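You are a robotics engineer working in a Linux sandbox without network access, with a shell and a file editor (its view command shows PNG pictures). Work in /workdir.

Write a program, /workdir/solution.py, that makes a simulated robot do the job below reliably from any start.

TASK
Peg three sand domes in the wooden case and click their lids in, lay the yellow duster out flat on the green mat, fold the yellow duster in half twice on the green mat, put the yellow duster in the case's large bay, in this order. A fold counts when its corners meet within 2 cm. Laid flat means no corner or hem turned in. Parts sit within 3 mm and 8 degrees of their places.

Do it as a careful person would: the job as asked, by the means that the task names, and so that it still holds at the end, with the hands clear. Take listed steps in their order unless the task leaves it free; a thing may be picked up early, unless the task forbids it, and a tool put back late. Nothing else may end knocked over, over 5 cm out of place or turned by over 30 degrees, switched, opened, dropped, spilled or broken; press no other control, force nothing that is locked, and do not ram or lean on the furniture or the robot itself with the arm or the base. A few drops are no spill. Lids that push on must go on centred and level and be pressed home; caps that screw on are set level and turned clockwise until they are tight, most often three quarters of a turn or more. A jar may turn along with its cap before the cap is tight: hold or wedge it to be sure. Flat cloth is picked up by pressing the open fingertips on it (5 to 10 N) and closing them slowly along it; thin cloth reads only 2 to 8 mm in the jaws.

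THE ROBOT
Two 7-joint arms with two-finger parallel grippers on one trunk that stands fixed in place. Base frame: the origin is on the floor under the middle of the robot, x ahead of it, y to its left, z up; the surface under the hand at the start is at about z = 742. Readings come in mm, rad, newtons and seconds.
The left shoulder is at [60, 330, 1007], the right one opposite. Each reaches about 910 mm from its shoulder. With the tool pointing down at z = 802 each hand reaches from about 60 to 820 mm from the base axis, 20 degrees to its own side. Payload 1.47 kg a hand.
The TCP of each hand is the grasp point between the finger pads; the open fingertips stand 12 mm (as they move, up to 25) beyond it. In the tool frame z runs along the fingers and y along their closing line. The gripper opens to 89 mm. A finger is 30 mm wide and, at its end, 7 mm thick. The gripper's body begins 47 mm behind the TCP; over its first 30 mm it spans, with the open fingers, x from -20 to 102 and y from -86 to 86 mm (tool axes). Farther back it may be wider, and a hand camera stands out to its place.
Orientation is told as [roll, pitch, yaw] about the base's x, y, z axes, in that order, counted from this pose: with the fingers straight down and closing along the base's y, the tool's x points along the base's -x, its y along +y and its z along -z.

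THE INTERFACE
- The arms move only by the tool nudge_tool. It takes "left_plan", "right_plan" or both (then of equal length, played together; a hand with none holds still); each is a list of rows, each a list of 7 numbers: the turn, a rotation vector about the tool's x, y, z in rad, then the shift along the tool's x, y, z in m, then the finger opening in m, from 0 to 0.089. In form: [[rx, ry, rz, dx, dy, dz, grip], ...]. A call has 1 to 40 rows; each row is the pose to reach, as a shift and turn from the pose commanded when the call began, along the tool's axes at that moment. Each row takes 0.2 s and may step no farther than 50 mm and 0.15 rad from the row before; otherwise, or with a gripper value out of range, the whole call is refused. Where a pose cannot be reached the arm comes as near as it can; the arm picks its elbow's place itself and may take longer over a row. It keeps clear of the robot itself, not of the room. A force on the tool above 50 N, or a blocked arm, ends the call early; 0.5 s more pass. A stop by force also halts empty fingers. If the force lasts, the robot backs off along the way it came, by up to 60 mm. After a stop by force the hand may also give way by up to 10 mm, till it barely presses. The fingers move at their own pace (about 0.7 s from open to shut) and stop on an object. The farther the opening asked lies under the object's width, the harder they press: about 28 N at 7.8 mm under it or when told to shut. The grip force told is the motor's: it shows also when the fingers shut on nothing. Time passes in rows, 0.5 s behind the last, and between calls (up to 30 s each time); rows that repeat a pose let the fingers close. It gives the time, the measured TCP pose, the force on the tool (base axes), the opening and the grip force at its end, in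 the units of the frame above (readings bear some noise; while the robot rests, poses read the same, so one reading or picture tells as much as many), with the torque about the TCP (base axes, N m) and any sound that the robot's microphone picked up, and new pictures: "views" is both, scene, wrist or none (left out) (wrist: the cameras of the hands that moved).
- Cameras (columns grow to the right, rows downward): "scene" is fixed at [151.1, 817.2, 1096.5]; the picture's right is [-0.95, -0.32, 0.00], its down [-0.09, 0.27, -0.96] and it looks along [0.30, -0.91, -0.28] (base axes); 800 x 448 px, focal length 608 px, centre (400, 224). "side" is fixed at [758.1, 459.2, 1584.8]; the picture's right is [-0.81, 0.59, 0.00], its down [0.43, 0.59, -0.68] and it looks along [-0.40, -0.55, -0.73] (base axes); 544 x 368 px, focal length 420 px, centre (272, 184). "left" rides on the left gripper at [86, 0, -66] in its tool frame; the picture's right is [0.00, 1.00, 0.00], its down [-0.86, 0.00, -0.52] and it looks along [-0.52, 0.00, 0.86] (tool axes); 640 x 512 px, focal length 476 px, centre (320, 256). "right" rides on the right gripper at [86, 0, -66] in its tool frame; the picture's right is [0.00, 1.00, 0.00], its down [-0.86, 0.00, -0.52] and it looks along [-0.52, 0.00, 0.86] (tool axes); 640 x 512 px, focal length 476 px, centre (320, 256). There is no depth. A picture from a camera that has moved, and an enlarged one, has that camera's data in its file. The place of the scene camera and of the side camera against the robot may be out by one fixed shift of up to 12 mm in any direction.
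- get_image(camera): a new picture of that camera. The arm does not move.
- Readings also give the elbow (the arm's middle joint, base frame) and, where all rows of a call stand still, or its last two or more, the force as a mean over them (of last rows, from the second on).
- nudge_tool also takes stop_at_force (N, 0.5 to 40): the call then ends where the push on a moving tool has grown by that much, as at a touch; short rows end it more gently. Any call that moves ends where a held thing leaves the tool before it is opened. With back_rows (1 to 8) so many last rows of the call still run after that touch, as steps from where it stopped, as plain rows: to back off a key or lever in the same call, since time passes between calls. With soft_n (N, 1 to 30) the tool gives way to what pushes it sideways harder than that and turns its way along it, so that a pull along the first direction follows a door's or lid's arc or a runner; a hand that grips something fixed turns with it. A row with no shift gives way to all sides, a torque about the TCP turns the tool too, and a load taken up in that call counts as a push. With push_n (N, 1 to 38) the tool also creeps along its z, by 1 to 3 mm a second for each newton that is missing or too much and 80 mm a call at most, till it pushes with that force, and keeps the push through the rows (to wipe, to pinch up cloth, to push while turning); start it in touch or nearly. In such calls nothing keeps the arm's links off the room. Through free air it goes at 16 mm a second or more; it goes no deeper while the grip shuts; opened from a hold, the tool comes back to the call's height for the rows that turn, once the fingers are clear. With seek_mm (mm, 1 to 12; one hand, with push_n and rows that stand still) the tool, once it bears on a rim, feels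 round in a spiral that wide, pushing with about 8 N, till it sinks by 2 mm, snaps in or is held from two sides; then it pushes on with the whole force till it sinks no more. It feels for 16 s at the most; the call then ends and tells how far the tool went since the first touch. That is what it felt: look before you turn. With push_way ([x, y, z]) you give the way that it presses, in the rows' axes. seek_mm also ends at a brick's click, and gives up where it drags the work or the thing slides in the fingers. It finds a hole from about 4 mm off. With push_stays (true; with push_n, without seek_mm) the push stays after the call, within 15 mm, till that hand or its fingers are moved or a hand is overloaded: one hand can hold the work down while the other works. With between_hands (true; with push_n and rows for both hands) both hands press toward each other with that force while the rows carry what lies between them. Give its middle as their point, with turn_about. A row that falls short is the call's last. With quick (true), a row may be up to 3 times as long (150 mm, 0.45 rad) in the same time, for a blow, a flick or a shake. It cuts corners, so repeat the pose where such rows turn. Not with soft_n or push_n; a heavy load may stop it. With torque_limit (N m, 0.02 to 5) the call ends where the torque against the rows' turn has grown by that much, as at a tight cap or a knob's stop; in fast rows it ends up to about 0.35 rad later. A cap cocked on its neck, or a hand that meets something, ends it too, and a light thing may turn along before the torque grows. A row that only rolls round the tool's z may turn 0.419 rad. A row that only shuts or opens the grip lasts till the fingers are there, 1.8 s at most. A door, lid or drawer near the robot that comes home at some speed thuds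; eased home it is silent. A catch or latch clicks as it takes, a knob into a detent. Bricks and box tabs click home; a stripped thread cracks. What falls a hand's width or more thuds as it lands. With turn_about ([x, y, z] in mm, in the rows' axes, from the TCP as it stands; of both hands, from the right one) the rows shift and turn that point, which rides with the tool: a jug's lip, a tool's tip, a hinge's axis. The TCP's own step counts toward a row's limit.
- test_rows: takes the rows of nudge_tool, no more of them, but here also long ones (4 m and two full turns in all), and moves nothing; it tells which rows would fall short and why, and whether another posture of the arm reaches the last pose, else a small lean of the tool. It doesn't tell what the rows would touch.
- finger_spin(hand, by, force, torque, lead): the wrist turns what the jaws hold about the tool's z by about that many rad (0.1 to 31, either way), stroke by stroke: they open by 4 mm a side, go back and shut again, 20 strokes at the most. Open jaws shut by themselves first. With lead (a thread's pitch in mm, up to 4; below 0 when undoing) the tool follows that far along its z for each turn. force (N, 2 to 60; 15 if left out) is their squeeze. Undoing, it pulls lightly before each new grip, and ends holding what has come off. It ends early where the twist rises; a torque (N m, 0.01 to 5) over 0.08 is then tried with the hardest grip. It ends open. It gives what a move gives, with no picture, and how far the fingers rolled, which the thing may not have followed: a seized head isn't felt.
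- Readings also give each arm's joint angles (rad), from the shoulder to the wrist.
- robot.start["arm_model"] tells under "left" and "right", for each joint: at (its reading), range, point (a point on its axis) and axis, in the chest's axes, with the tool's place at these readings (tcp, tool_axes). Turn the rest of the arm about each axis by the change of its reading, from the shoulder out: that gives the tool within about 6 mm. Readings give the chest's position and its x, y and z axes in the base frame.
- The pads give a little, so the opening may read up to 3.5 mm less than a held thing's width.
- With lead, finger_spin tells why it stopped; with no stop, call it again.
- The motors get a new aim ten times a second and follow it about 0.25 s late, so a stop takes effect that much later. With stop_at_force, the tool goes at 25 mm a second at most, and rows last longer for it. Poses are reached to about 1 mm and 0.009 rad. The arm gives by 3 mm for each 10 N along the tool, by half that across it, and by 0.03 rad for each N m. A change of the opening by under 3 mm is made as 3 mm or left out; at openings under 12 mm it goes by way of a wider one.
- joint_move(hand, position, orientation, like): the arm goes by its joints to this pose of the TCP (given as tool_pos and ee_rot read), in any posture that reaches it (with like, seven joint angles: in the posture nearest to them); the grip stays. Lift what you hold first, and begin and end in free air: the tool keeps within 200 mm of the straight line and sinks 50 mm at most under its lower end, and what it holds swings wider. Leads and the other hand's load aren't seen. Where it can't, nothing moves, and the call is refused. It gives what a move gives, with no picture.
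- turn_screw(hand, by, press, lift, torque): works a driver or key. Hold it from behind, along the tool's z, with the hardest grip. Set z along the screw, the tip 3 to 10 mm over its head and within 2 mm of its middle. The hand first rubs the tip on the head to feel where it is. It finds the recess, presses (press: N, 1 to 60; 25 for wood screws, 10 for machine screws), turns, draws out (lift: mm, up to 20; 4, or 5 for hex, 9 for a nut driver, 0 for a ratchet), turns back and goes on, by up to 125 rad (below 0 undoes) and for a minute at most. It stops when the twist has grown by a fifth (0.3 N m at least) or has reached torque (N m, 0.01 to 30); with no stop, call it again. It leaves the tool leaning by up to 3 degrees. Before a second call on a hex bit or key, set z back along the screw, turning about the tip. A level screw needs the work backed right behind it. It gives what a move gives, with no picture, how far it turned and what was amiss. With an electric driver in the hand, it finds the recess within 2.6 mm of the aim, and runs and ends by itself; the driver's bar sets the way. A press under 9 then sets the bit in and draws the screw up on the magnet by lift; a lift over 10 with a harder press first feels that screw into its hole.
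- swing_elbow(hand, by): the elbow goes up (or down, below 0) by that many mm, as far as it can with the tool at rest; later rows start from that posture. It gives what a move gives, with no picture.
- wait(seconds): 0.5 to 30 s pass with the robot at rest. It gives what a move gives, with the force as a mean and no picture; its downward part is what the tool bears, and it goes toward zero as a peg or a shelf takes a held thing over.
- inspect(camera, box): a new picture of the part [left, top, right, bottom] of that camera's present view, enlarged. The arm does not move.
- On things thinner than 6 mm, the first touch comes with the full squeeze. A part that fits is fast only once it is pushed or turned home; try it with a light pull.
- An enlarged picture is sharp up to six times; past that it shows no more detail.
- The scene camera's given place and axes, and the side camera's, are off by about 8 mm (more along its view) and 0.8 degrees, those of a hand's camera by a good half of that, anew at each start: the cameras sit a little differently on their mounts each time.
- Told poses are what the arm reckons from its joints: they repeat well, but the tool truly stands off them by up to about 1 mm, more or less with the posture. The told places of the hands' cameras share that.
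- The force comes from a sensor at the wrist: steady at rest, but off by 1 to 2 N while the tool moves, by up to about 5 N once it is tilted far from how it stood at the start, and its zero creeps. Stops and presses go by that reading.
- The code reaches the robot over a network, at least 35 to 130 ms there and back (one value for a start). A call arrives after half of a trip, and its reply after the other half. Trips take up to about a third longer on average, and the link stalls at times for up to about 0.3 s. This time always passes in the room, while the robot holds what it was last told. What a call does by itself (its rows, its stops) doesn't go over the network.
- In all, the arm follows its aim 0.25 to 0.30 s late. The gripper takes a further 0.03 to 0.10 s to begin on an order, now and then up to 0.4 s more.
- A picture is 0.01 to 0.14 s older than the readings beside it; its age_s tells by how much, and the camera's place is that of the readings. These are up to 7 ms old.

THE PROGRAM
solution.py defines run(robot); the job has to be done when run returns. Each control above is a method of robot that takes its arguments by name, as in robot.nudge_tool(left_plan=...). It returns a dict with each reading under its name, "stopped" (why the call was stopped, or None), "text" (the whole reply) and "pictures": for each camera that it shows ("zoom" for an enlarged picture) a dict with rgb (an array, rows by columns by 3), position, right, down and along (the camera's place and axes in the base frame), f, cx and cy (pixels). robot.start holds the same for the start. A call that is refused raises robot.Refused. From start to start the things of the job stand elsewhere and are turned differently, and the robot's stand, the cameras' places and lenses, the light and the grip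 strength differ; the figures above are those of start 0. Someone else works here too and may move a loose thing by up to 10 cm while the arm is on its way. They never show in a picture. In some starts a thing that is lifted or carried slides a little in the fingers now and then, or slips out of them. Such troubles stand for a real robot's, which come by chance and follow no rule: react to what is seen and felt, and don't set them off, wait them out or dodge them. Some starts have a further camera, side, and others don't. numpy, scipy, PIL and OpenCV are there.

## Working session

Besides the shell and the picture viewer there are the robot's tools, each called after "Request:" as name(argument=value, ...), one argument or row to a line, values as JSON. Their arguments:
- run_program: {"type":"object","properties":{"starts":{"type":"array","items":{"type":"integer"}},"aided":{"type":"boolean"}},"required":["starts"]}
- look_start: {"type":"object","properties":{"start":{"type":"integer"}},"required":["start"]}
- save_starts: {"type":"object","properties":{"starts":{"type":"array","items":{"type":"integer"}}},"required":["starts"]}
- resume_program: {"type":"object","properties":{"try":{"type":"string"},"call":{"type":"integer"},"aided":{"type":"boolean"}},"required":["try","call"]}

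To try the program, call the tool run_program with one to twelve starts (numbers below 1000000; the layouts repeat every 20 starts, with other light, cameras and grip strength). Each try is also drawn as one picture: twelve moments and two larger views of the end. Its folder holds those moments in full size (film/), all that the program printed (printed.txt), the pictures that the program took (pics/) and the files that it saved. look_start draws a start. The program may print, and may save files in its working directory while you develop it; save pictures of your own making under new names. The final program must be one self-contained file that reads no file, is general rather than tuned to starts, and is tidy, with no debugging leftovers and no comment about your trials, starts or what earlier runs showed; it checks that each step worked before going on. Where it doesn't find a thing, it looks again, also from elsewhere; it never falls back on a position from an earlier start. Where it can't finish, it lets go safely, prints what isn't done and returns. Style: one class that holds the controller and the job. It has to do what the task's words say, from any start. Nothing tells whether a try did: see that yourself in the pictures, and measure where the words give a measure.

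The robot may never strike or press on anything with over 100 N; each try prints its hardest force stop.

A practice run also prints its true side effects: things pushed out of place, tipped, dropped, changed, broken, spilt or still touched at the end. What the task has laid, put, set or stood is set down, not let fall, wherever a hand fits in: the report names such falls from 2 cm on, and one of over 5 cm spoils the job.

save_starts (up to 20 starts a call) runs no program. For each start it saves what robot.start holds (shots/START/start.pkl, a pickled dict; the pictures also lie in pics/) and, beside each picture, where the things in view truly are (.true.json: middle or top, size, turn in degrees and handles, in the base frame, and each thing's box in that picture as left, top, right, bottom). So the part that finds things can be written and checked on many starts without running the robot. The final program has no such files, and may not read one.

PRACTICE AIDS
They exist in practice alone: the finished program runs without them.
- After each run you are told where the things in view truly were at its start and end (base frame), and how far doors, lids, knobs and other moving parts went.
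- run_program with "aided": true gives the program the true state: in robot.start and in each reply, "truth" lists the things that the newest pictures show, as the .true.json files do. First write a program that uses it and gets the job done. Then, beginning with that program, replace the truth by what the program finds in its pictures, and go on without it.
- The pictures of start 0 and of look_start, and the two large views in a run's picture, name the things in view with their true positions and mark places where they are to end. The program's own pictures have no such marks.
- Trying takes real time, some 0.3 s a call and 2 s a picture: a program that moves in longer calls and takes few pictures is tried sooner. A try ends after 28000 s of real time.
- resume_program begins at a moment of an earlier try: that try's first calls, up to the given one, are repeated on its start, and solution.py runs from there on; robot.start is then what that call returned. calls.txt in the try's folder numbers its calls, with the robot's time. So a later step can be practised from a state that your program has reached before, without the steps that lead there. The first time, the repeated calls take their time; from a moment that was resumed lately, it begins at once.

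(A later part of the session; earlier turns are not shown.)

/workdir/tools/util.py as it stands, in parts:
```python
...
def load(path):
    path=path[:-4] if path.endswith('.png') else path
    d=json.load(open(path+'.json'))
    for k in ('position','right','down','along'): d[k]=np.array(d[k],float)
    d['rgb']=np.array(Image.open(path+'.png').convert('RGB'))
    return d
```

```bash
cd /workdir && cat src/z_debug.py src/x_survey.py src/x_cloth.py tools/cal.py tools/fits.py tools/util.py tools/mock2.py
```

```text
    def log(self, *a):
        print('%6.1f' % self.reply['t'], *a)
    def notes(self):
        return [l[:100] for l in self.reply['text'].split('\n') if not l.startswith(('hardest', 'left_', 'right_', 'chest', 't:', 'truth', 'stops so', 'hardest', 'left joints', 'right joints', 'stopped in'))]
    def say(self, tag, hands):
        self.log(tag, ' | '.join('%s %s o%s F%s w%s ff%s' % (h[0], self.read(h, 'tool_pos').tolist(), np.round(self.attitude[h], 2).tolist(), self.read(h, 'wrist_force').tolist(), self.read(h, 'width'), self.read(h, 'finger_force')) for h in hands), *self.notes())
    def watch(self):
        r = self.reply
        with open('track.txt', 'a') as f:
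            f.write(json.dumps({k: (np.asarray(v).tolist() if k != 'text' else [l for l in v.split('\n') if not l.startswith(('left_', 'right_', 'chest', 't:', 'truth'))]) for k, v in r.items() if k not in ('pictures', 'truth')}) + '\n')
        if r['stopped']: self.log('STOPPED', r['stopped'], self.notes())
        if self.read('right', 'elbow')[1] < self.wall + 140: self.log('ELBOW', self.read('right', 'elbow'), self.read('right', 'joint angles'))
    def keep(self, pic, name):
        self.shots += 1
        name = 'p%02d_%s' % (self.shots, name)
        Image.fromarray(np.asarray(pic['rgb'])).save(name + '.png')
        d = {k: np.asarray(v).tolist() for k, v in pic.items() if k != 'rgb'}; d['truth'] = self.truth; d['t'] = self.reply['t']
        if name.endswith('_right'): self.log('PIC', name)
        json.dump(d, open(name + '.json', 'w'))
    def thing(self, name):
        found = [t for t in self.truth or [] if t['name'] == name]
        return found[0] if found else None
    def cloth_truth(self):
        d = self.thing('yellow duster')
        if d:
            c = np.array(d['own_corners'])
            self.log('  TRUE corners', np.round(c).astype(int).tolist(), 'open', d['lies_open'], 'top', d['top_z'], 'dist', [int(norm(c[i] - c[j])) for i, j in ((0, 1), (1, 2), (2, 3), (3, 0), (0, 2), (1, 3))])


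    def setup(self):
        c = [t for t in self.robot.start['truth'] if t['name'] == 'wooden case'][0]['centre']
        self.case = np.array([c[0], c[1], 0.0]); self.wall = c[1] - 690
        self.near_x = max(c[0] - 191 + 25, 330 + 0.5 * max(0, self.wall + 620)); self.left_y = c[1] - 170; self.mat_x = c[0] - 191
        self.seed = int(self.read('right', 'tool_pos').sum() * 10)
        self.random = np.random.default_rng(self.seed)
        return c

    def show(self, name):
        shape = self.find_duster(name); q = self.square_of(shape)
        self.log('SHAPE', name, 'area', round(shape.area), q and ('sides', np.round(q.sides).tolist(), 'wavy', round(q.wavy), 'blunt', np.round(q.blunt).tolist(), 'skew', round(q.skew)))
        return q
    def fold_test(self, square=None, strip=None):
        if strip is None:
            self.first_fold(square); strip = self.show('fold1')
        spine = self.second_fold(strip)
        self.stow(self.show('fold2'), spine)
        self.travel({'left': self.rest_pose('left'), 'right': (*self.view_pose('right', at(self.case[:2] + [37, -30], TABLE), 400, -1.5 * np.pi), 89)}, 860)
        self.picture('right', 'stowed'); self.cloth_truth()

    def zoom(self, hand, aim, half, name):
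        pic = self.picture(hand, name)
        u, v = project(pic, aim); k = half * pic['f'] / norm(aim - pic['position'])
        box = [int(max(u - 1.25 * k, 0)), int(max(v - k, 0)), int(min(u + 1.25 * k, 640)), int(min(v + k, 512))]
        z = self.robot.inspect(camera=hand, box=box)['pictures']['zoom']
        self.keep(z, name + '_zoom')

    def test(self):
        T = list(self.truth); rng = np.random.default_rng(int(self.read('right', 'tool_pos').sum()))
        board = np.array(self.thing('dome board')['centre']); case = np.array(self.thing('wooden case')['centre'])
        self.posture('left', *self.view_pose('left', at([430, 210], TABLE), 560, -1.5 * np.pi))
        self.posture('right', *self.view_pose('right', at([490, -200], TABLE), 560, -1.5 * np.pi))
        for h in HANDS: self.picture(h, 'A')
        self.setup()
        self.travel({'left': (*self.view_pose('left', at(board - [0, 25, 0], TABLE), 360, -np.pi), 89),
                     'right': (*self.view_pose('right', at([500, case[1] - 340], TABLE), 360, -np.pi, 0.3), 89)}, 860)
        for h in HANDS: self.picture(h, 'B')
        self.travel({'right': self.rest_pose('right')}, 860)
        L = 'left'
        aim = at(case[:2] - [112, 0], 756)
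        self.travel({L: (*self.view_pose(L, aim, 260, -np.pi), 89)}, 860)
        self.zoom(L, aim, 80, 'pegs')
        for k, t in enumerate([t for t in T if t['name'].endswith(('dome', 'lid'))]):
            lid = t['name'].endswith('lid'); name = ('lid%d' if lid else 'dome%d') % k
            aim = np.array(t['centre']) + [*rng.normal(0, 1.5, 2), 0]
            easy = self.easy_yaw(L, aim)
            self.travel({L: (*self.view_pose(L, aim, 220, easy), 89)})
            self.zoom(L, aim, 20 if lid else 42, name + 'top')
            self.travel({L: (aim + UP * (80 if lid else 70), np.array([easy + rng.uniform(-1.5, 1.5), 0, 0]), 22 if lid else 54)})
            self.zoom(L, aim, 16 if lid else 38, name + 'hover')


def run(robot):
    import traceback, io, contextlib
    job = Job(robot)
    with open('log.txt', 'w') as f, contextlib.redirect_stdout(f):
        try:
            job.test()
        except Exception:
            print(traceback.format_exc())
    print('real %.0f' % (time.time() - job.t0))

    def cloth_test(self):
        c = self.setup()
        self.mode = dict(film=False, rounds=10, open=70, stow=64, spread=True)
        self.log(self.mode)
        self.posture('left', *self.rest_pose('left')[:2])
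        self.posture('right', *self.view_pose('right', at([self.near_x + 160, c[1] - 345], TABLE), 560, -1.5 * np.pi))
        square = self.flatten()
        if square is None: return self.log('NOT FLAT')
        self.log('FLAT'); self.side = square.sides.mean()
        self.fold_test(square)


def run(robot):
    import traceback, io, contextlib
    job = Job(robot)
    with open('log.txt', 'w') as f, contextlib.redirect_stdout(f):
        try:
            job.cloth_test()
        except Exception:
            print(traceback.format_exc())
    print('real %.0f' % (time.time() - job.t0))
import sys,glob,json,time; sys.path[:0]=['/workdir','/workdir/tools']
from solution import *; from util import load
GRID=50.0
def mounted(pic, error):
    axes = np.stack([pic['right'], pic['down'], pic['along']], 1)
    turned = axes @ Rotation.from_rotvec(error[3:] / 1000).as_matrix()
    return dict(pic, position=pic['position'] + axes @ error[:3], right=turned[:, 0], down=turned[:, 1], along=turned[:, 2])
def mat_mask(pic):
    red, blue, light = Job.tints(pic, 2.0)
    return ((abs(red) < 0.15) & (abs(blue) < 0.15) & (light > -0.8)).astype(np.uint8)
def grid_pixels(pic):
    grey = np.log(pic['rgb'].astype(np.float32).mean(2) + 3)
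    mat = cv2.erode(mat_mask(pic), np.ones((11, 11), np.uint8)) > 0
    smooth = cv2.GaussianBlur(grey, (0, 0), 1.5)
    xx, yy, xy = (cv2.Sobel(smooth, -1, *d) for d in ((2, 0), (0, 2), (1, 1)))
    ridge = np.hypot((xx - yy) / 2, xy) - (xx + yy) / 2
    v, u = np.nonzero(mat & (ridge > np.percentile(ridge[mat], 96)))
    k = np.linspace(0, len(u) - 1, 1500).astype(int)
    return np.c_[u[k], v[k]] + OFF
OFF=0.5
def calibrate(views):
    pixels=[grid_pixels(p) for _,p in views]
    flat=lambda x:[on_plane(mounted(p,x[:6] if h=='left' else x[6:12]),uv,TABLE)[:,:2] for (h,p),uv in zip(views,pixels)]
    first=flat(np.zeros(12))[0]
    wave=lambda a:np.exp(2j*np.pi/GRID*first@np.stack([heading(a),perp(heading(a))],1)).mean(0)
    a=max(np.arange(-0.8,0.8,0.01),key=lambda a:abs(wave(a)).sum())
    mid=first.mean(0)
    x=np.r_[np.zeros(12),a*1000,0,0]
    def local(p,x): return (p-mid)@np.stack([heading(x[12]/1000),perp(heading(x[12]/1000))],1)-x[13:15]
    x[13:]=np.angle(np.exp(2j*np.pi/GRID*local(first,x)).mean(0))*GRID/2/np.pi
    def off(x): return [wrap(local(p,x),GRID) for p in flat(x)]
    for gate in (14,8,4,2.5,2):
        o=np.concatenate(off(x)); k=abs(o).argmin(1); n=np.arange(len(o)); use=(abs(o[n,k])<gate)&(abs(o[n,1-k])>gate)
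        res=lambda x:np.r_[np.concatenate(off(x))[n,k][use]/2,x[:12]/np.tile([3,3,3,5,5,5],2)]
        x=least_squares(res,x,loss='soft_l1',max_nfev=5).x
    return x,[ (round(float((abs(o).min(1)<1.5).mean()),2), round(float(np.median(abs(o).min(1))),2)) for o in off(x)]
if __name__=='__main__':
  np.set_printoptions(precision=1,suppress=True,linewidth=200)
  for d in sorted(glob.glob('/workdir/runs/017_*')):
    views=[(f[:-4].split('_')[-1],load(f)) for f in sorted(glob.glob(d+'/p*_[AB]_*.png'))]
    t=time.time(); x,q=calibrate(views); print(d[-7:],x,q,round(time.time()-t,1))
    allv=views+[('left',load(f)) for f in sorted(glob.glob(d+'/p*_left.png'))[2:]]
    y,q=calibrate(allv); print('   all ',y,np.array(q)[:,1])
    json.dump({'two':x.tolist(),'all':y.tolist()},open(d+'/cal.json','w'))
from cal import *
from montage import montage
import pickle
J=Job.__new__(Job)
def ld(f,x):
    p=load(f); p['cx']-=0.5; p['cy']-=0.5; return mounted(p,np.array(x[:6]))
def data(which='all',pat='017_*'):
  for d in sorted(glob.glob('/workdir/runs/'+pat)):
    x=json.load(open(d+'/cal.json'))[which]; k=int(d.split('start')[1])
    T=[t for t in json.load(open(f'/workdir/shots/{k}/pics/000_scene.true.json'))['things'] if t['name'].endswith(('dome','lid'))]
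    for i,t in enumerate(T):
        yield k,i,t,[ld(glob.glob(d+f'/*{i}{v}_zoom.png')[0],x) for v in('top','hover')]
def draw(f,pic):
    im=pic['rgb'].copy(); _,uv,_=J.edges_of(f.solid,pic,f.centre,f.axis)
    for p in uv: cv2.circle(im,tuple(np.round(p*8).astype(int)),16,(255,0,0),-1,cv2.LINE_AA,3)
    c=project(pic,f.centre); h=1.35*f.solid.radius*pic['f']/norm(f.centre-pic['position'])
    return Image.fromarray(im).crop(tuple(int(v) for v in (*(c-h),*(c+h))))
if __name__=='__main__':
  np.set_printoptions(precision=1,suppress=True,linewidth=200); ims=[];lab=[];out=[]
  rng=np.random.default_rng(0)
  for k,i,t,pics in data(sys.argv[2]):
    if not t['name'].endswith(sys.argv[1]): continue
    s=LID if sys.argv[1]=='lid' else DOME; t0=time.time()
    f=J.fit(s,pics,np.array(t['centre'])+rng.uniform(-2,2,3),6)
    print(k,i,f.centre-t['centre'],'tilt',t['tilt'],round(np.degrees(f.tilt),1),'match %.2f %.0f'%(f.match,f.score),round(time.time()-t0,1))
    ims+=[draw(f,p) for p in pics]; lab+=[f'{k} {i}']*2; out.append((k,i,f.centre,f.axis))
  montage(ims[:40],'/workdir/tmp/a.png',8,240,lab); pickle.dump(out,open(f'/workdir/tmp/{sys.argv[1]}.pkl','wb'))
import json, numpy as np, cv2
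from PIL import Image
def load(path):
    path=path[:-4] if path.endswith('.png') else path
    d=json.load(open(path+'.json'))
    for k in ('position','right','down','along'): d[k]=np.array(d[k],float)
    d['rgb']=np.array(Image.open(path+'.png').convert('RGB'))
    return d
from mock import *
import os; os.chdir('/workdir/tmp')
Mock.inspect=lambda s,camera,box:{'pictures':{'zoom':{}}}
for k in map(int,sys.argv[1:]):
    m=Mock(k); j=Job(m); m.job=j; j.say=lambda *a:None; j.keep=lambda *a:None
    m.polys=[rect(np.array([400,0]),0,10,10)]; print('==',k); j.test(); print(m.r['t'])
```

```bash
cd /workdir && cat tools/mock.py tools/montage.py tools/seq.py; python3 - <<'E'
import json
d=json.load(open('/workdir/shots/2/pics/000_scene.true.json'))
for t in d['things']: print(t)
print([k for k in d])
E
ls runs/017_start2 | head -80
```

```text
import sys,pickle,copy,time; sys.path[:0]=['/workdir','/workdir/tools']
from solution import *
class Mock:
    class Refused(Exception): pass
    def __init__(s,k):
        s.start=pickle.load(open(f'/workdir/shots/{k}/start.pkl','rb')); s.start['truth']=json.load(open(f'/workdir/shots/{k}/pics/000_scene.true.json'))['things']
        s.r=copy.copy(s.start); s.job=None; s.worst=0; s.gap=1e9
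        s.P={h:np.array(s.r[h+'_tool_pos']) for h in HANDS}; s.R={h:Rotation.from_euler('xyz',s.r[h+'_ee_rot']).as_matrix()@DOWN for h in HANDS}
    def out(s):
        s.r=copy.copy(s.r)
        for h in HANDS:
            s.r[h+'_tool_pos']=s.P[h].round(1).tolist(); s.r[h+'_ee_rot']=Rotation.from_matrix(s.R[h]@DOWN).as_euler('xyz').tolist()
        s.r['text']=''; s.r['right_elbow']=[0,0,0]; return s.r
    def nudge_tool(s,left_plan=None,right_plan=None,**kw):
        tr={}
        for h,pl in zip(HANDS,(left_plan,right_plan)):
            if pl is None: continue
            pl=np.array(pl); assert 1<=len(pl)<=40
            k=3 if kw.get('quick') else 1
            assert norm(np.diff(np.r_[[[0,0,0]],pl[:,3:6]],axis=0)).max()<=0.05*k
            Rs=Rotation.from_rotvec(np.r_[[[0,0,0]],pl[:,:3]]); assert (Rs[:-1].inv()*Rs[1:]).magnitude().max()<=0.15*k
            assert 0<=pl[:,6].min() and pl[:,6].max()<=0.089
            Ps=s.P[h]+pl[:,3:6]@s.R[h].T*1000; Ms=s.R[h]@Rs[1:].as_matrix()
            y=s.job.attitude[h][0]; os=[]
            for M in Ms: os.append(attitude_of(M,y)); y=os[-1][0]
            m=s.job.misfit(h,Ps,np.array(os))
            if m.max()>12:
                i=m.argmax(); a=s.job.arm(h,Ps[i:i+1],np.array(os[i:i+1])); print('   MISFIT',h,round(m.max()),Ps[i].round(),os[i].round(2),'span',a.span.round(),'bend',a.bend.round(2),'roll',a.roll.round(2),'wall',s.job.wall_shortfall(h,a).round(),kw)
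            tr[h]=[SimpleNamespace(place=p,attitude=o) for p,o in zip(Ps,os)]
            s.P[h],s.R[h]=Ps[-1],Ms[-1]; g=pl[-1,6]*1000
            s.r[h+'_width']=max(g,4); s.r[h+'_finger_force']=20 if g<1.6 else 0
        n=len(next(iter(tr.values())))
        for h in HANDS: tr.setdefault(h,[SimpleNamespace(place=s.P[h],attitude=s.job.attitude[h])]*n)
        g=[s.job.arms_gap(a,b) for a,b in zip(tr['left'],tr['right'])]
        if min(g)<-5: i=int(np.argmin(g)); print('   GAP',round(min(g)),tr['left'][i].place.round(),tr['right'][i].place.round(),kw)
        s.r['t']+=0.2*n+0.5
        return s.out()
    def joint_move(s,hand,position,orientation,like):
        s.P[hand]=np.array(position); s.R[hand]=Rotation.from_euler('xyz',orientation).as_matrix()@DOWN; s.r[hand+'_joint angles']=like; return s.out()
    def get_image(s,camera):
        if camera=='scene': return s.start
        R=s.R[camera]; p=dict(position=s.P[camera]+R@CAMERA,right=R[:,1],down=R@[-.856,0,-.517],along=R@[-.517,0,.856],f=476,cx=320,cy=256)
        im=np.full((512,640,3),(70,110,90),np.uint8); poly=s.polys.pop(0) if len(s.polys)>1 else s.polys[0]
        cv2.fillPoly(im,[(project(p,np.c_[poly,np.full(len(poly),744)])*8).astype(np.int32)],(200,160,45),cv2.LINE_AA,3); p['rgb']=im
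        return {'pictures':{camera:p}}
def rect(c,a,l,w): return np.array([c+heading(a)*i*l/2+perp(heading(a))*k*w/2 for i,k in((1,1),(-1,1),(-1,-1),(1,-1))])
if __name__=='__main__':
  import os; os.chdir('/workdir/tmp')
  for k in map(int,sys.argv[1:]):
    m=Mock(k); j=Job(m); m.job=j; j.say=lambda *a:None; j.keep=lambda *a:None; j.cloth_truth=lambda:None
    c=j.thing('wooden case')['centre']; j.mock=1; x0=max(c[0]-166,330+0.5*max(0,c[1]-70)); yl=c[1]-170; d=np.array(j.thing('yellow duster')['centre'][:2]); o=np.array([x0,yl])
    dr=-perp(heading(2.45))
    m.polys=[d+np.array([[-130,0],[-30,-60],[90,-50],[130,10],[0,60]]), o+np.array([[80,-70],[40,-180],[290,-390],[150,-100]]),
      o+np.array([[5,10],[5,-400],[100,-380],[270,-170]]), *[o+np.array([[320,-20],[300,0],[0,0],[0,-320],[290,-320],[320,-290]])]*2, rect(o+[160,-160],0,320,320),
      rect(o+[130,-130],2.4,320,160), rect(o+[60,-75]+heading(-.25)*75,-.25,160,160)]
    print('=====',k,c); t=time.time(); j.cloth_test(); print('cpu',time.time()-t)
import sys
from PIL import Image, ImageDraw
def montage(files, out, cols=4, w=400, labels=None):
    ims=[Image.open(f).convert('RGB') if isinstance(f,str) else f for f in files]
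    ims=[im.resize((w,int(im.height*w/im.width)),Image.LANCZOS) for im in ims]
    h=max(i.height for i in ims)
    rows=(len(ims)+cols-1)//cols
    M=Image.new('RGB',(cols*w,rows*h))
    d=ImageDraw.Draw(M)
    for k,im in enumerate(ims):
        M.paste(im,((k%cols)*w,(k//cols)*h))
        lab=labels[k] if labels else (files[k] if isinstance(files[k],str) else str(k))
        d.text(((k%cols)*w+3,(k//cols)*h+3),lab[-40:],fill=(255,0,255))
    M.save(out)
if __name__=='__main__':
    montage(sys.argv[4:],sys.argv[1],int(sys.argv[2]),int(sys.argv[3]))
import sys,glob,json,re; sys.path[:0]=['/workdir','/workdir/tools']
from solution import *; from util import load; from montage import montage
def ortho(pic,centre,S,size):
    n=int(size*S); k=(np.arange(n)-n/2)/S
    g=np.stack(np.meshgrid(centre[1]-k, centre[0]-k),-1)
    P=np.dstack([g[...,1],g[...,0],np.full(g.shape[:2],744.)]); uv=project(pic,P).astype(np.float32)
    to=lambda p:(int(n/2+S*(centre[1]-p[1])),int(n/2+S*(centre[0]-p[0])))
    return cv2.remap(pic['rgb'],uv[...,0],uv[...,1],cv2.INTER_LINEAR),to
def rounds(d):
    L=[json.loads(l) for l in open(d+'/track.txt')]; out=[]
    for f in sorted(glob.glob(d+'/p*_right.png')):
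        j=json.load(open(f[:-3]+'json')); out.append(dict(f=f,t=j.get('t'),truth=[x for x in j.get('truth') or [] if x['name']=='yellow duster'],pin=[],tag=''))
    k=-1
    for l in open(d+'/log.txt'):
        w=l.split()
        if len(w)<2: continue
        if w[1]=='PIC' or (out[0]['t'] is None and w[1] in('ROUND','look')): k+=1
        if w[1]=='ROUND': out[k]['tag']=w[3]
        if w[1]=='DO': out[k]['tag']+='>'+' '.join(w[2:])[:18]
        if w[1] in('press','shut') and k>=0:
            for m in re.finditer(r'([lr]) (\[[^\]]*\]) o(\[[^\]]*\]) F(\[[^\]]*\]) w([0-9.]+) ff([0-9.]+)',l):
                if w[1]=='press': out[k]['pin'].append(dict(h=m[1],p=np.array(eval(m[2])),o=np.array(eval(m[3])),g=float(m[5]),w=0))
                else: [q for q in out[k]['pin'] if q['h']==m[1]][-1]['w']=float(m[5])
    return out
def draw(r,px,size=480):
    pic=load(r['f']); m=Job.duster_mask(Job.__new__(Job),pic)
    if m is None: c=on_plane(pic,np.array([320,256.]),744)
    else:
        q=on_plane(pic,np.argwhere(m)[::20,::-1],744); c=(q.min(0)+q.max(0))/2
    im,to=ortho(pic,c,px/size,size)
    for t in r['truth']:
        for i,p in enumerate(t['own_corners']):
            cv2.circle(im,to(p),2,(0,0,255),-1); cv2.putText(im,'ABCD'[i],(to(p)[0]+3,to(p)[1]-3),0,0.45,(255,255,255),1)
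    for e in r['pin']:
        R=axes_of(e['o']); tip=e['p']+R@FINGERTIP
        for s in(1,-1): cv2.line(im,*[to(tip+R[:,0]*a+R[:,1]*s*(e['g']/2+3)) for a in(15,-15)],(255,0,0),2)
        cv2.putText(im,'%.1f'%e['w'],(to(tip)[0]-10,to(tip)[1]+28),0,0.4,(255,120,120),1)
    return Image.fromarray(im)
if __name__=='__main__':
  n=int(sys.argv[1]); ims=[];labs=[]
  for d in sys.argv[2:]:
    d,_,sl=d.partition(':'); R=rounds(d)
    if sl: R=R[slice(*[int(x) if x else None for x in sl.split(':')])]
    for i in range(-(-len(R)//n)*n):
        if i<len(R):
            r=R[i]; ims.append(draw(r,min(1900//n,480))); labs.append('%s %s %s %s'%(d.split('start')[1],r['f'].split('/')[-1][:3],r['tag'],[t['lies_open'] for t in r['truth']]))
        else: ims.append(Image.new('RGB',ims[-1].size)); labs.append('')
  montage(ims,'/workdir/tmp/a.png',n,ims[0].size[0],labs)
{'name': 'collared sand dome', 'centre': [260.0, 416.0, 765.0], 'size': [41.0, 41.0, 36.0], 'yaw': 168.0, 'tilt': 16, 'foot_top_z': [740.0, 790.0], 'box': [524, 359, 551, 385]}
{'name': 'collared sand dome', 'centre': [332.0, 307.0, 768.0], 'size': [41.0, 41.0, 36.0], 'yaw': 1.0, 'tilt': 0, 'foot_top_z': [750.0, 786.0], 'box': [462, 329, 485, 355]}
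{'name': 'collared sand dome', 'centre': [414.0, 415.0, 766.0], 'size': [41.0, 41.0, 36.0], 'yaw': -168.0, 'tilt': 19, 'foot_top_z': [741.0, 791.0], 'box': [456, 397, 483, 424]}
{'name': 'cast lid', 'centre': [261.0, 273.0, 748.0], 'size': [14.0, 14.0, 13.0], 'yaw': 48.0, 'tilt': 129, 'foot_top_z': [737.0, 759.0], 'box': [489, 313, 496, 320]}
{'name': 'cast lid', 'centre': [337.0, 418.0, 748.0], 'size': [14.0, 14.0, 13.0], 'yaw': -129.0, 'tilt': 0, 'foot_top_z': [742.0, 755.0], 'box': [502, 391, 510, 399]}
{'name': 'cast lid', 'centre': [398.0, 358.0, 756.0], 'size': [14.0, 14.0, 13.0], 'yaw': 4.0, 'tilt': 0, 'foot_top_z': [750.0, 763.0], 'box': [456, 376, 464, 385]}
{'name': 'yellow duster', 'centre': [512.0, -210.0, 762.0], 'corners': [[388.0, -242.0, 765.0], [613.0, -278.0, 751.0], [666.0, -176.0, 745.0], [464.0, -147.0, 758.0]], 'top_z': 804.0, 'own_corners': [[482.0, -251.0, 743.0], [385.0, -237.0, 751.0], [594.0, -178.0, 758.0], [651.0, -201.0, 743.0]], 'lies_open': 0.25, 'box': [235, 174, 336, 242]}
{'name': 'green mat', 'top': [591.0, 110.0, 742.0], 'size': [1240.0, 785.0], 'yaw': -90.0}
{'name': "case's large bay", 'top': [427.0, 150.0, 748.0], 'size': [218.0, 218.0], 'yaw': -90.0}
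{'name': 'wooden case', 'centre': [390.0, 150.0, 754.0], 'size': [230.0, 304.0, 24.0], 'yaw': -90.0, 'tilt': 0, 'foot_top_z': [742.0, 766.0], 'box': [319, 232, 500, 377]}
{'name': 'dome board', 'centre': [355.0, 350.0, 746.0], 'size': [110.0, 200.0, 8.0], 'yaw': -90.0, 'tilt': 0, 'foot_top_z': [742.0, 750.0], 'box': [416, 324, 530, 421]}
['time_s', 'things']
cal.json
calls.txt
film
film.png
log.txt
p01_A_left.json
p01_A_left.png
p02_A_right.json
p02_A_right.png
p03_B_left.json
p03_B_left.png
p04_B_right.json
p04_B_right.png
p05_pegs_left.json
p05_pegs_left.png
p06_pegs_zoom.json
p06_pegs_zoom.png
p07_dome0top_left.json
p07_dome0top_left.png
p08_dome0top_zoom.json
p08_dome0top_zoom.png
p09_dome0hover_left.json
p09_dome0hover_left.png
p10_dome0hover_zoom.json
p10_dome0hover_zoom.png
p11_dome1top_left.json
p11_dome1top_left.png
p12_dome1top_zoom.json
p12_dome1top_zoom.png
p13_dome1hover_left.json
p13_dome1hover_left.png
p14_dome1hover_zoom.json
p14_dome1hover_zoom.png
p15_dome2top_left.json
p15_dome2top_left.png
p16_dome2top_zoom.json
p16_dome2top_zoom.png
p17_dome2hover_left.json
p17_dome2hover_left.png
p18_dome2hover_zoom.json
p18_dome2hover_zoom.png
p19_lid3top_left.json
p19_lid3top_left.png
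p20_lid3top_zoom.json
p20_lid3top_zoom.png
p21_lid3hover_left.json
p21_lid3hover_left.png
p22_lid3hover_zoom.json
p22_lid3hover_zoom.png
p23_lid4top_left.json
p23_lid4top_left.png
p24_lid4top_zoom.json
p24_lid4top_zoom.png
p25_lid4hover_left.json
p25_lid4hover_left.png
p26_lid4hover_zoom.json
p26_lid4hover_zoom.png
p27_lid5top_left.json
p27_lid5top_left.png
p28_lid5top_zoom.json
p28_lid5top_zoom.png
p29_lid5hover_left.json
p29_lid5hover_left.png
p30_lid5hover_zoom.json
p30_lid5hover_zoom.png
pics
printed.txt
solution.py
track.txt
```

```bash
cd /workdir && python3 tools/montage.py tmp/a.png 4 480 runs/017_start2/p01_A_left.png runs/017_start2/p02_A_right.png runs/017_start2/p03_B_left.png runs/017_start2/p04_B_right.png runs/017_start13/p01_A_left.png runs/017_start13/p02_A_right.png runs/017_start13/p03_B_left.png runs/017_start13/p04_B_right.png runs/017_start16/p01_A_left.png runs/017_start16/p02_A_right.png runs/017_start16/p03_B_left.png runs/017_start16/p04_B_right.png
```

```text
(no output)
```

View /workdir/tmp/a.png

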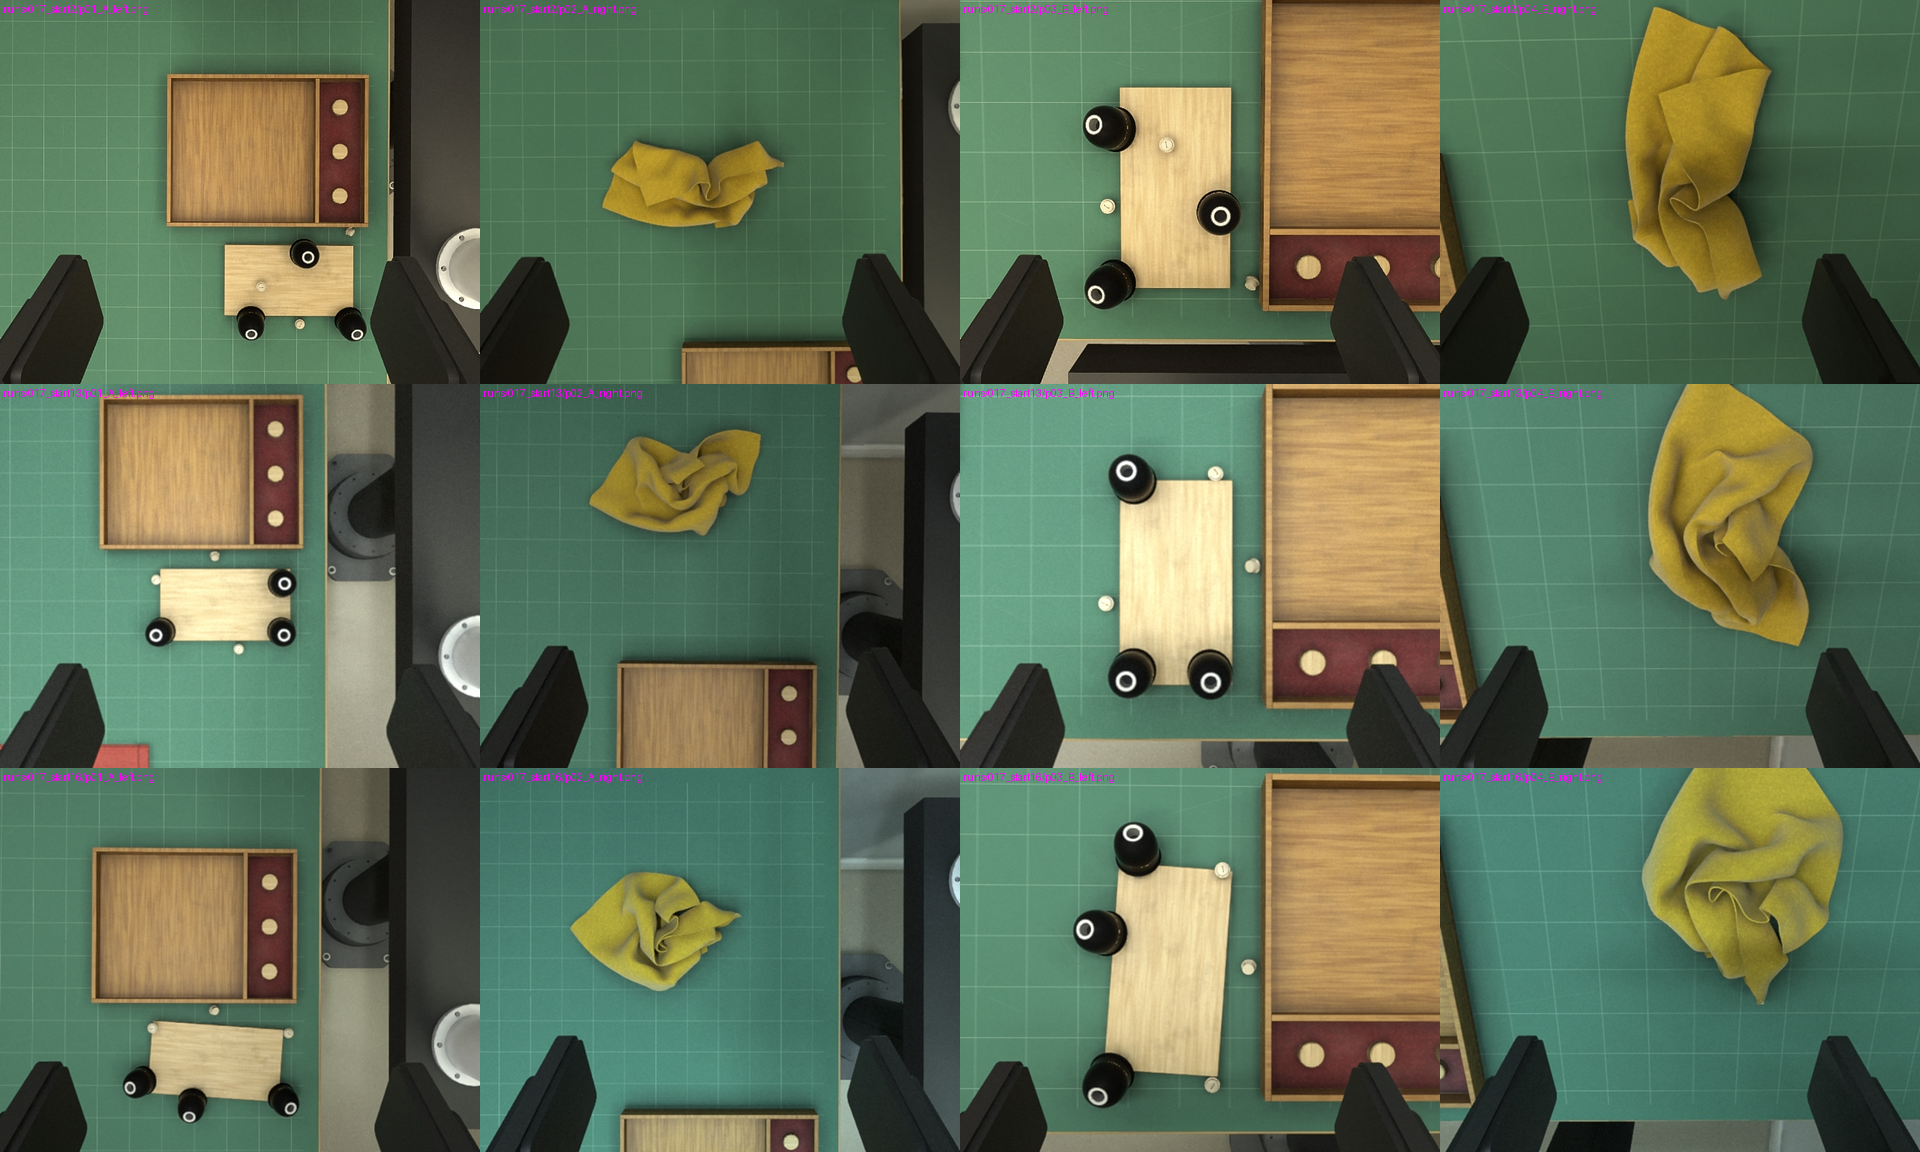

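```bash
cd /workdir && ls runs/016_start0 && python3 - <<'E'
import json
names={}
for k in range(20):
    T=json.load(open(f'/workdir/shots/{k}/pics/000_scene.true.json'))['things']
    print(k,[(t['name'],t.get('centre') or t.get('top')) for t in T if not t['name'].endswith(('dome','lid','bay','duster'))])
E
python3 tools/montage.py tmp/a.png 6 320 runs/016_start{0,1,3,4,12,19}/p0*.png
```

```text
calls.txt
film
film.png
log.txt
p01_A_left.json
p01_A_left.png
p02_A_right.json
p02_A_right.png
pics
printed.txt
solution.py
track.txt
0 [('green mat', [591.0, 10.0, 742.0]), ('wooden case', [390.0, 50.0, 754.0]), ('dome board', [372.0, 242.0, 746.0])]
1 [('green mat', [591.0, 10.0, 742.0]), ('wooden case', [390.0, 50.0, 754.0]), ('dome board', [350.0, 250.0, 746.0])]
2 [('green mat', [591.0, 110.0, 742.0]), ('wooden case', [390.0, 150.0, 754.0]), ('dome board', [355.0, 350.0, 746.0])]
3 [('green mat', [592.0, 110.0, 742.0]), ('wooden case', [390.0, 150.0, 754.0]), ('dome board', [376.0, 345.0, 746.0])]
4 [('green mat', [591.0, 10.0, 742.0]), ('wooden case', [390.0, 50.0, 754.0]), ('dome board', [355.0, 250.0, 746.0])]
5 [('green mat', [691.0, 110.0, 742.0]), ('wooden case', [490.0, 150.0, 754.0]), ('dome board', [432.0, 392.0, 746.0])]
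6 [('green mat', [642.0, -40.0, 742.0]), ('dome board', [404.0, 201.0, 746.0]), ('wooden case', [440.0, 0.0, 754.0])]
7 [('green mat', [641.0, 60.0, 742.0]), ('wooden case', [440.0, 100.0, 754.0]), ('dome board', [437.0, 313.0, 746.0])]
8 [('green mat', [691.0, 110.0, 742.0]), ('wooden case', [490.0, 150.0, 754.0]), ('dome board', [459.0, 377.0, 746.0])]
9 [('green mat', [591.0, 110.0, 742.0]), ('wooden case', [390.0, 150.0, 754.0]), ('dome board', [355.0, 350.0, 746.0])]
10 [('green mat', [691.0, 110.0, 742.0]), ('dome board', [425.0, 344.0, 746.0]), ('wooden case', [490.0, 150.0, 754.0])]
11 [('green mat', [741.0, 160.0, 742.0]), ('dome board', [546.0, 417.0, 746.0]), ('wooden case', [540.0, 200.0, 754.0])]
12 [('green mat', [592.0, 110.0, 742.0]), ('wooden case', [390.0, 150.0, 754.0]), ('dome board', [334.0, 349.0, 746.0])]
13 [('green mat', [691.0, 10.0, 742.0]), ('wooden case', [490.0, 50.0, 754.0]), ('dome board', [455.0, 250.0, 746.0])]
14 [('green mat', [642.0, 160.0, 742.0]), ('folded red t-shirt', [390.0, 913.0, 771.0]), ('dome board', [411.0, 412.0, 746.0]), ('folded red t-shirt', [397.0, 922.0, 750.0]), ('wooden case', [440.0, 200.0, 754.0])]
15 [('green mat', [741.0, 160.0, 742.0]), ('wooden case', [540.0, 200.0, 754.0]), ('dome board', [505.0, 400.0, 746.0])]
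16 [('green mat', [691.0, 110.0, 742.0]), ('dome board', [459.0, 356.0, 746.0]), ('wooden case', [490.0, 150.0, 754.0])]
17 [('green mat', [691.0, 10.0, 742.0]), ('wooden case', [490.0, 50.0, 754.0]), ('dome board', [455.0, 250.0, 746.0])]
18 [('green mat', [741.0, 160.0, 742.0]), ('dome board', [508.0, 406.0, 746.0]), ('wooden case', [540.0, 200.0, 754.0])]
19 [('green mat', [591.0, 10.0, 742.0]), ('wooden case', [390.0, 50.0, 754.0]), ('dome board', [321.0, 254.0, 746.0])]
```

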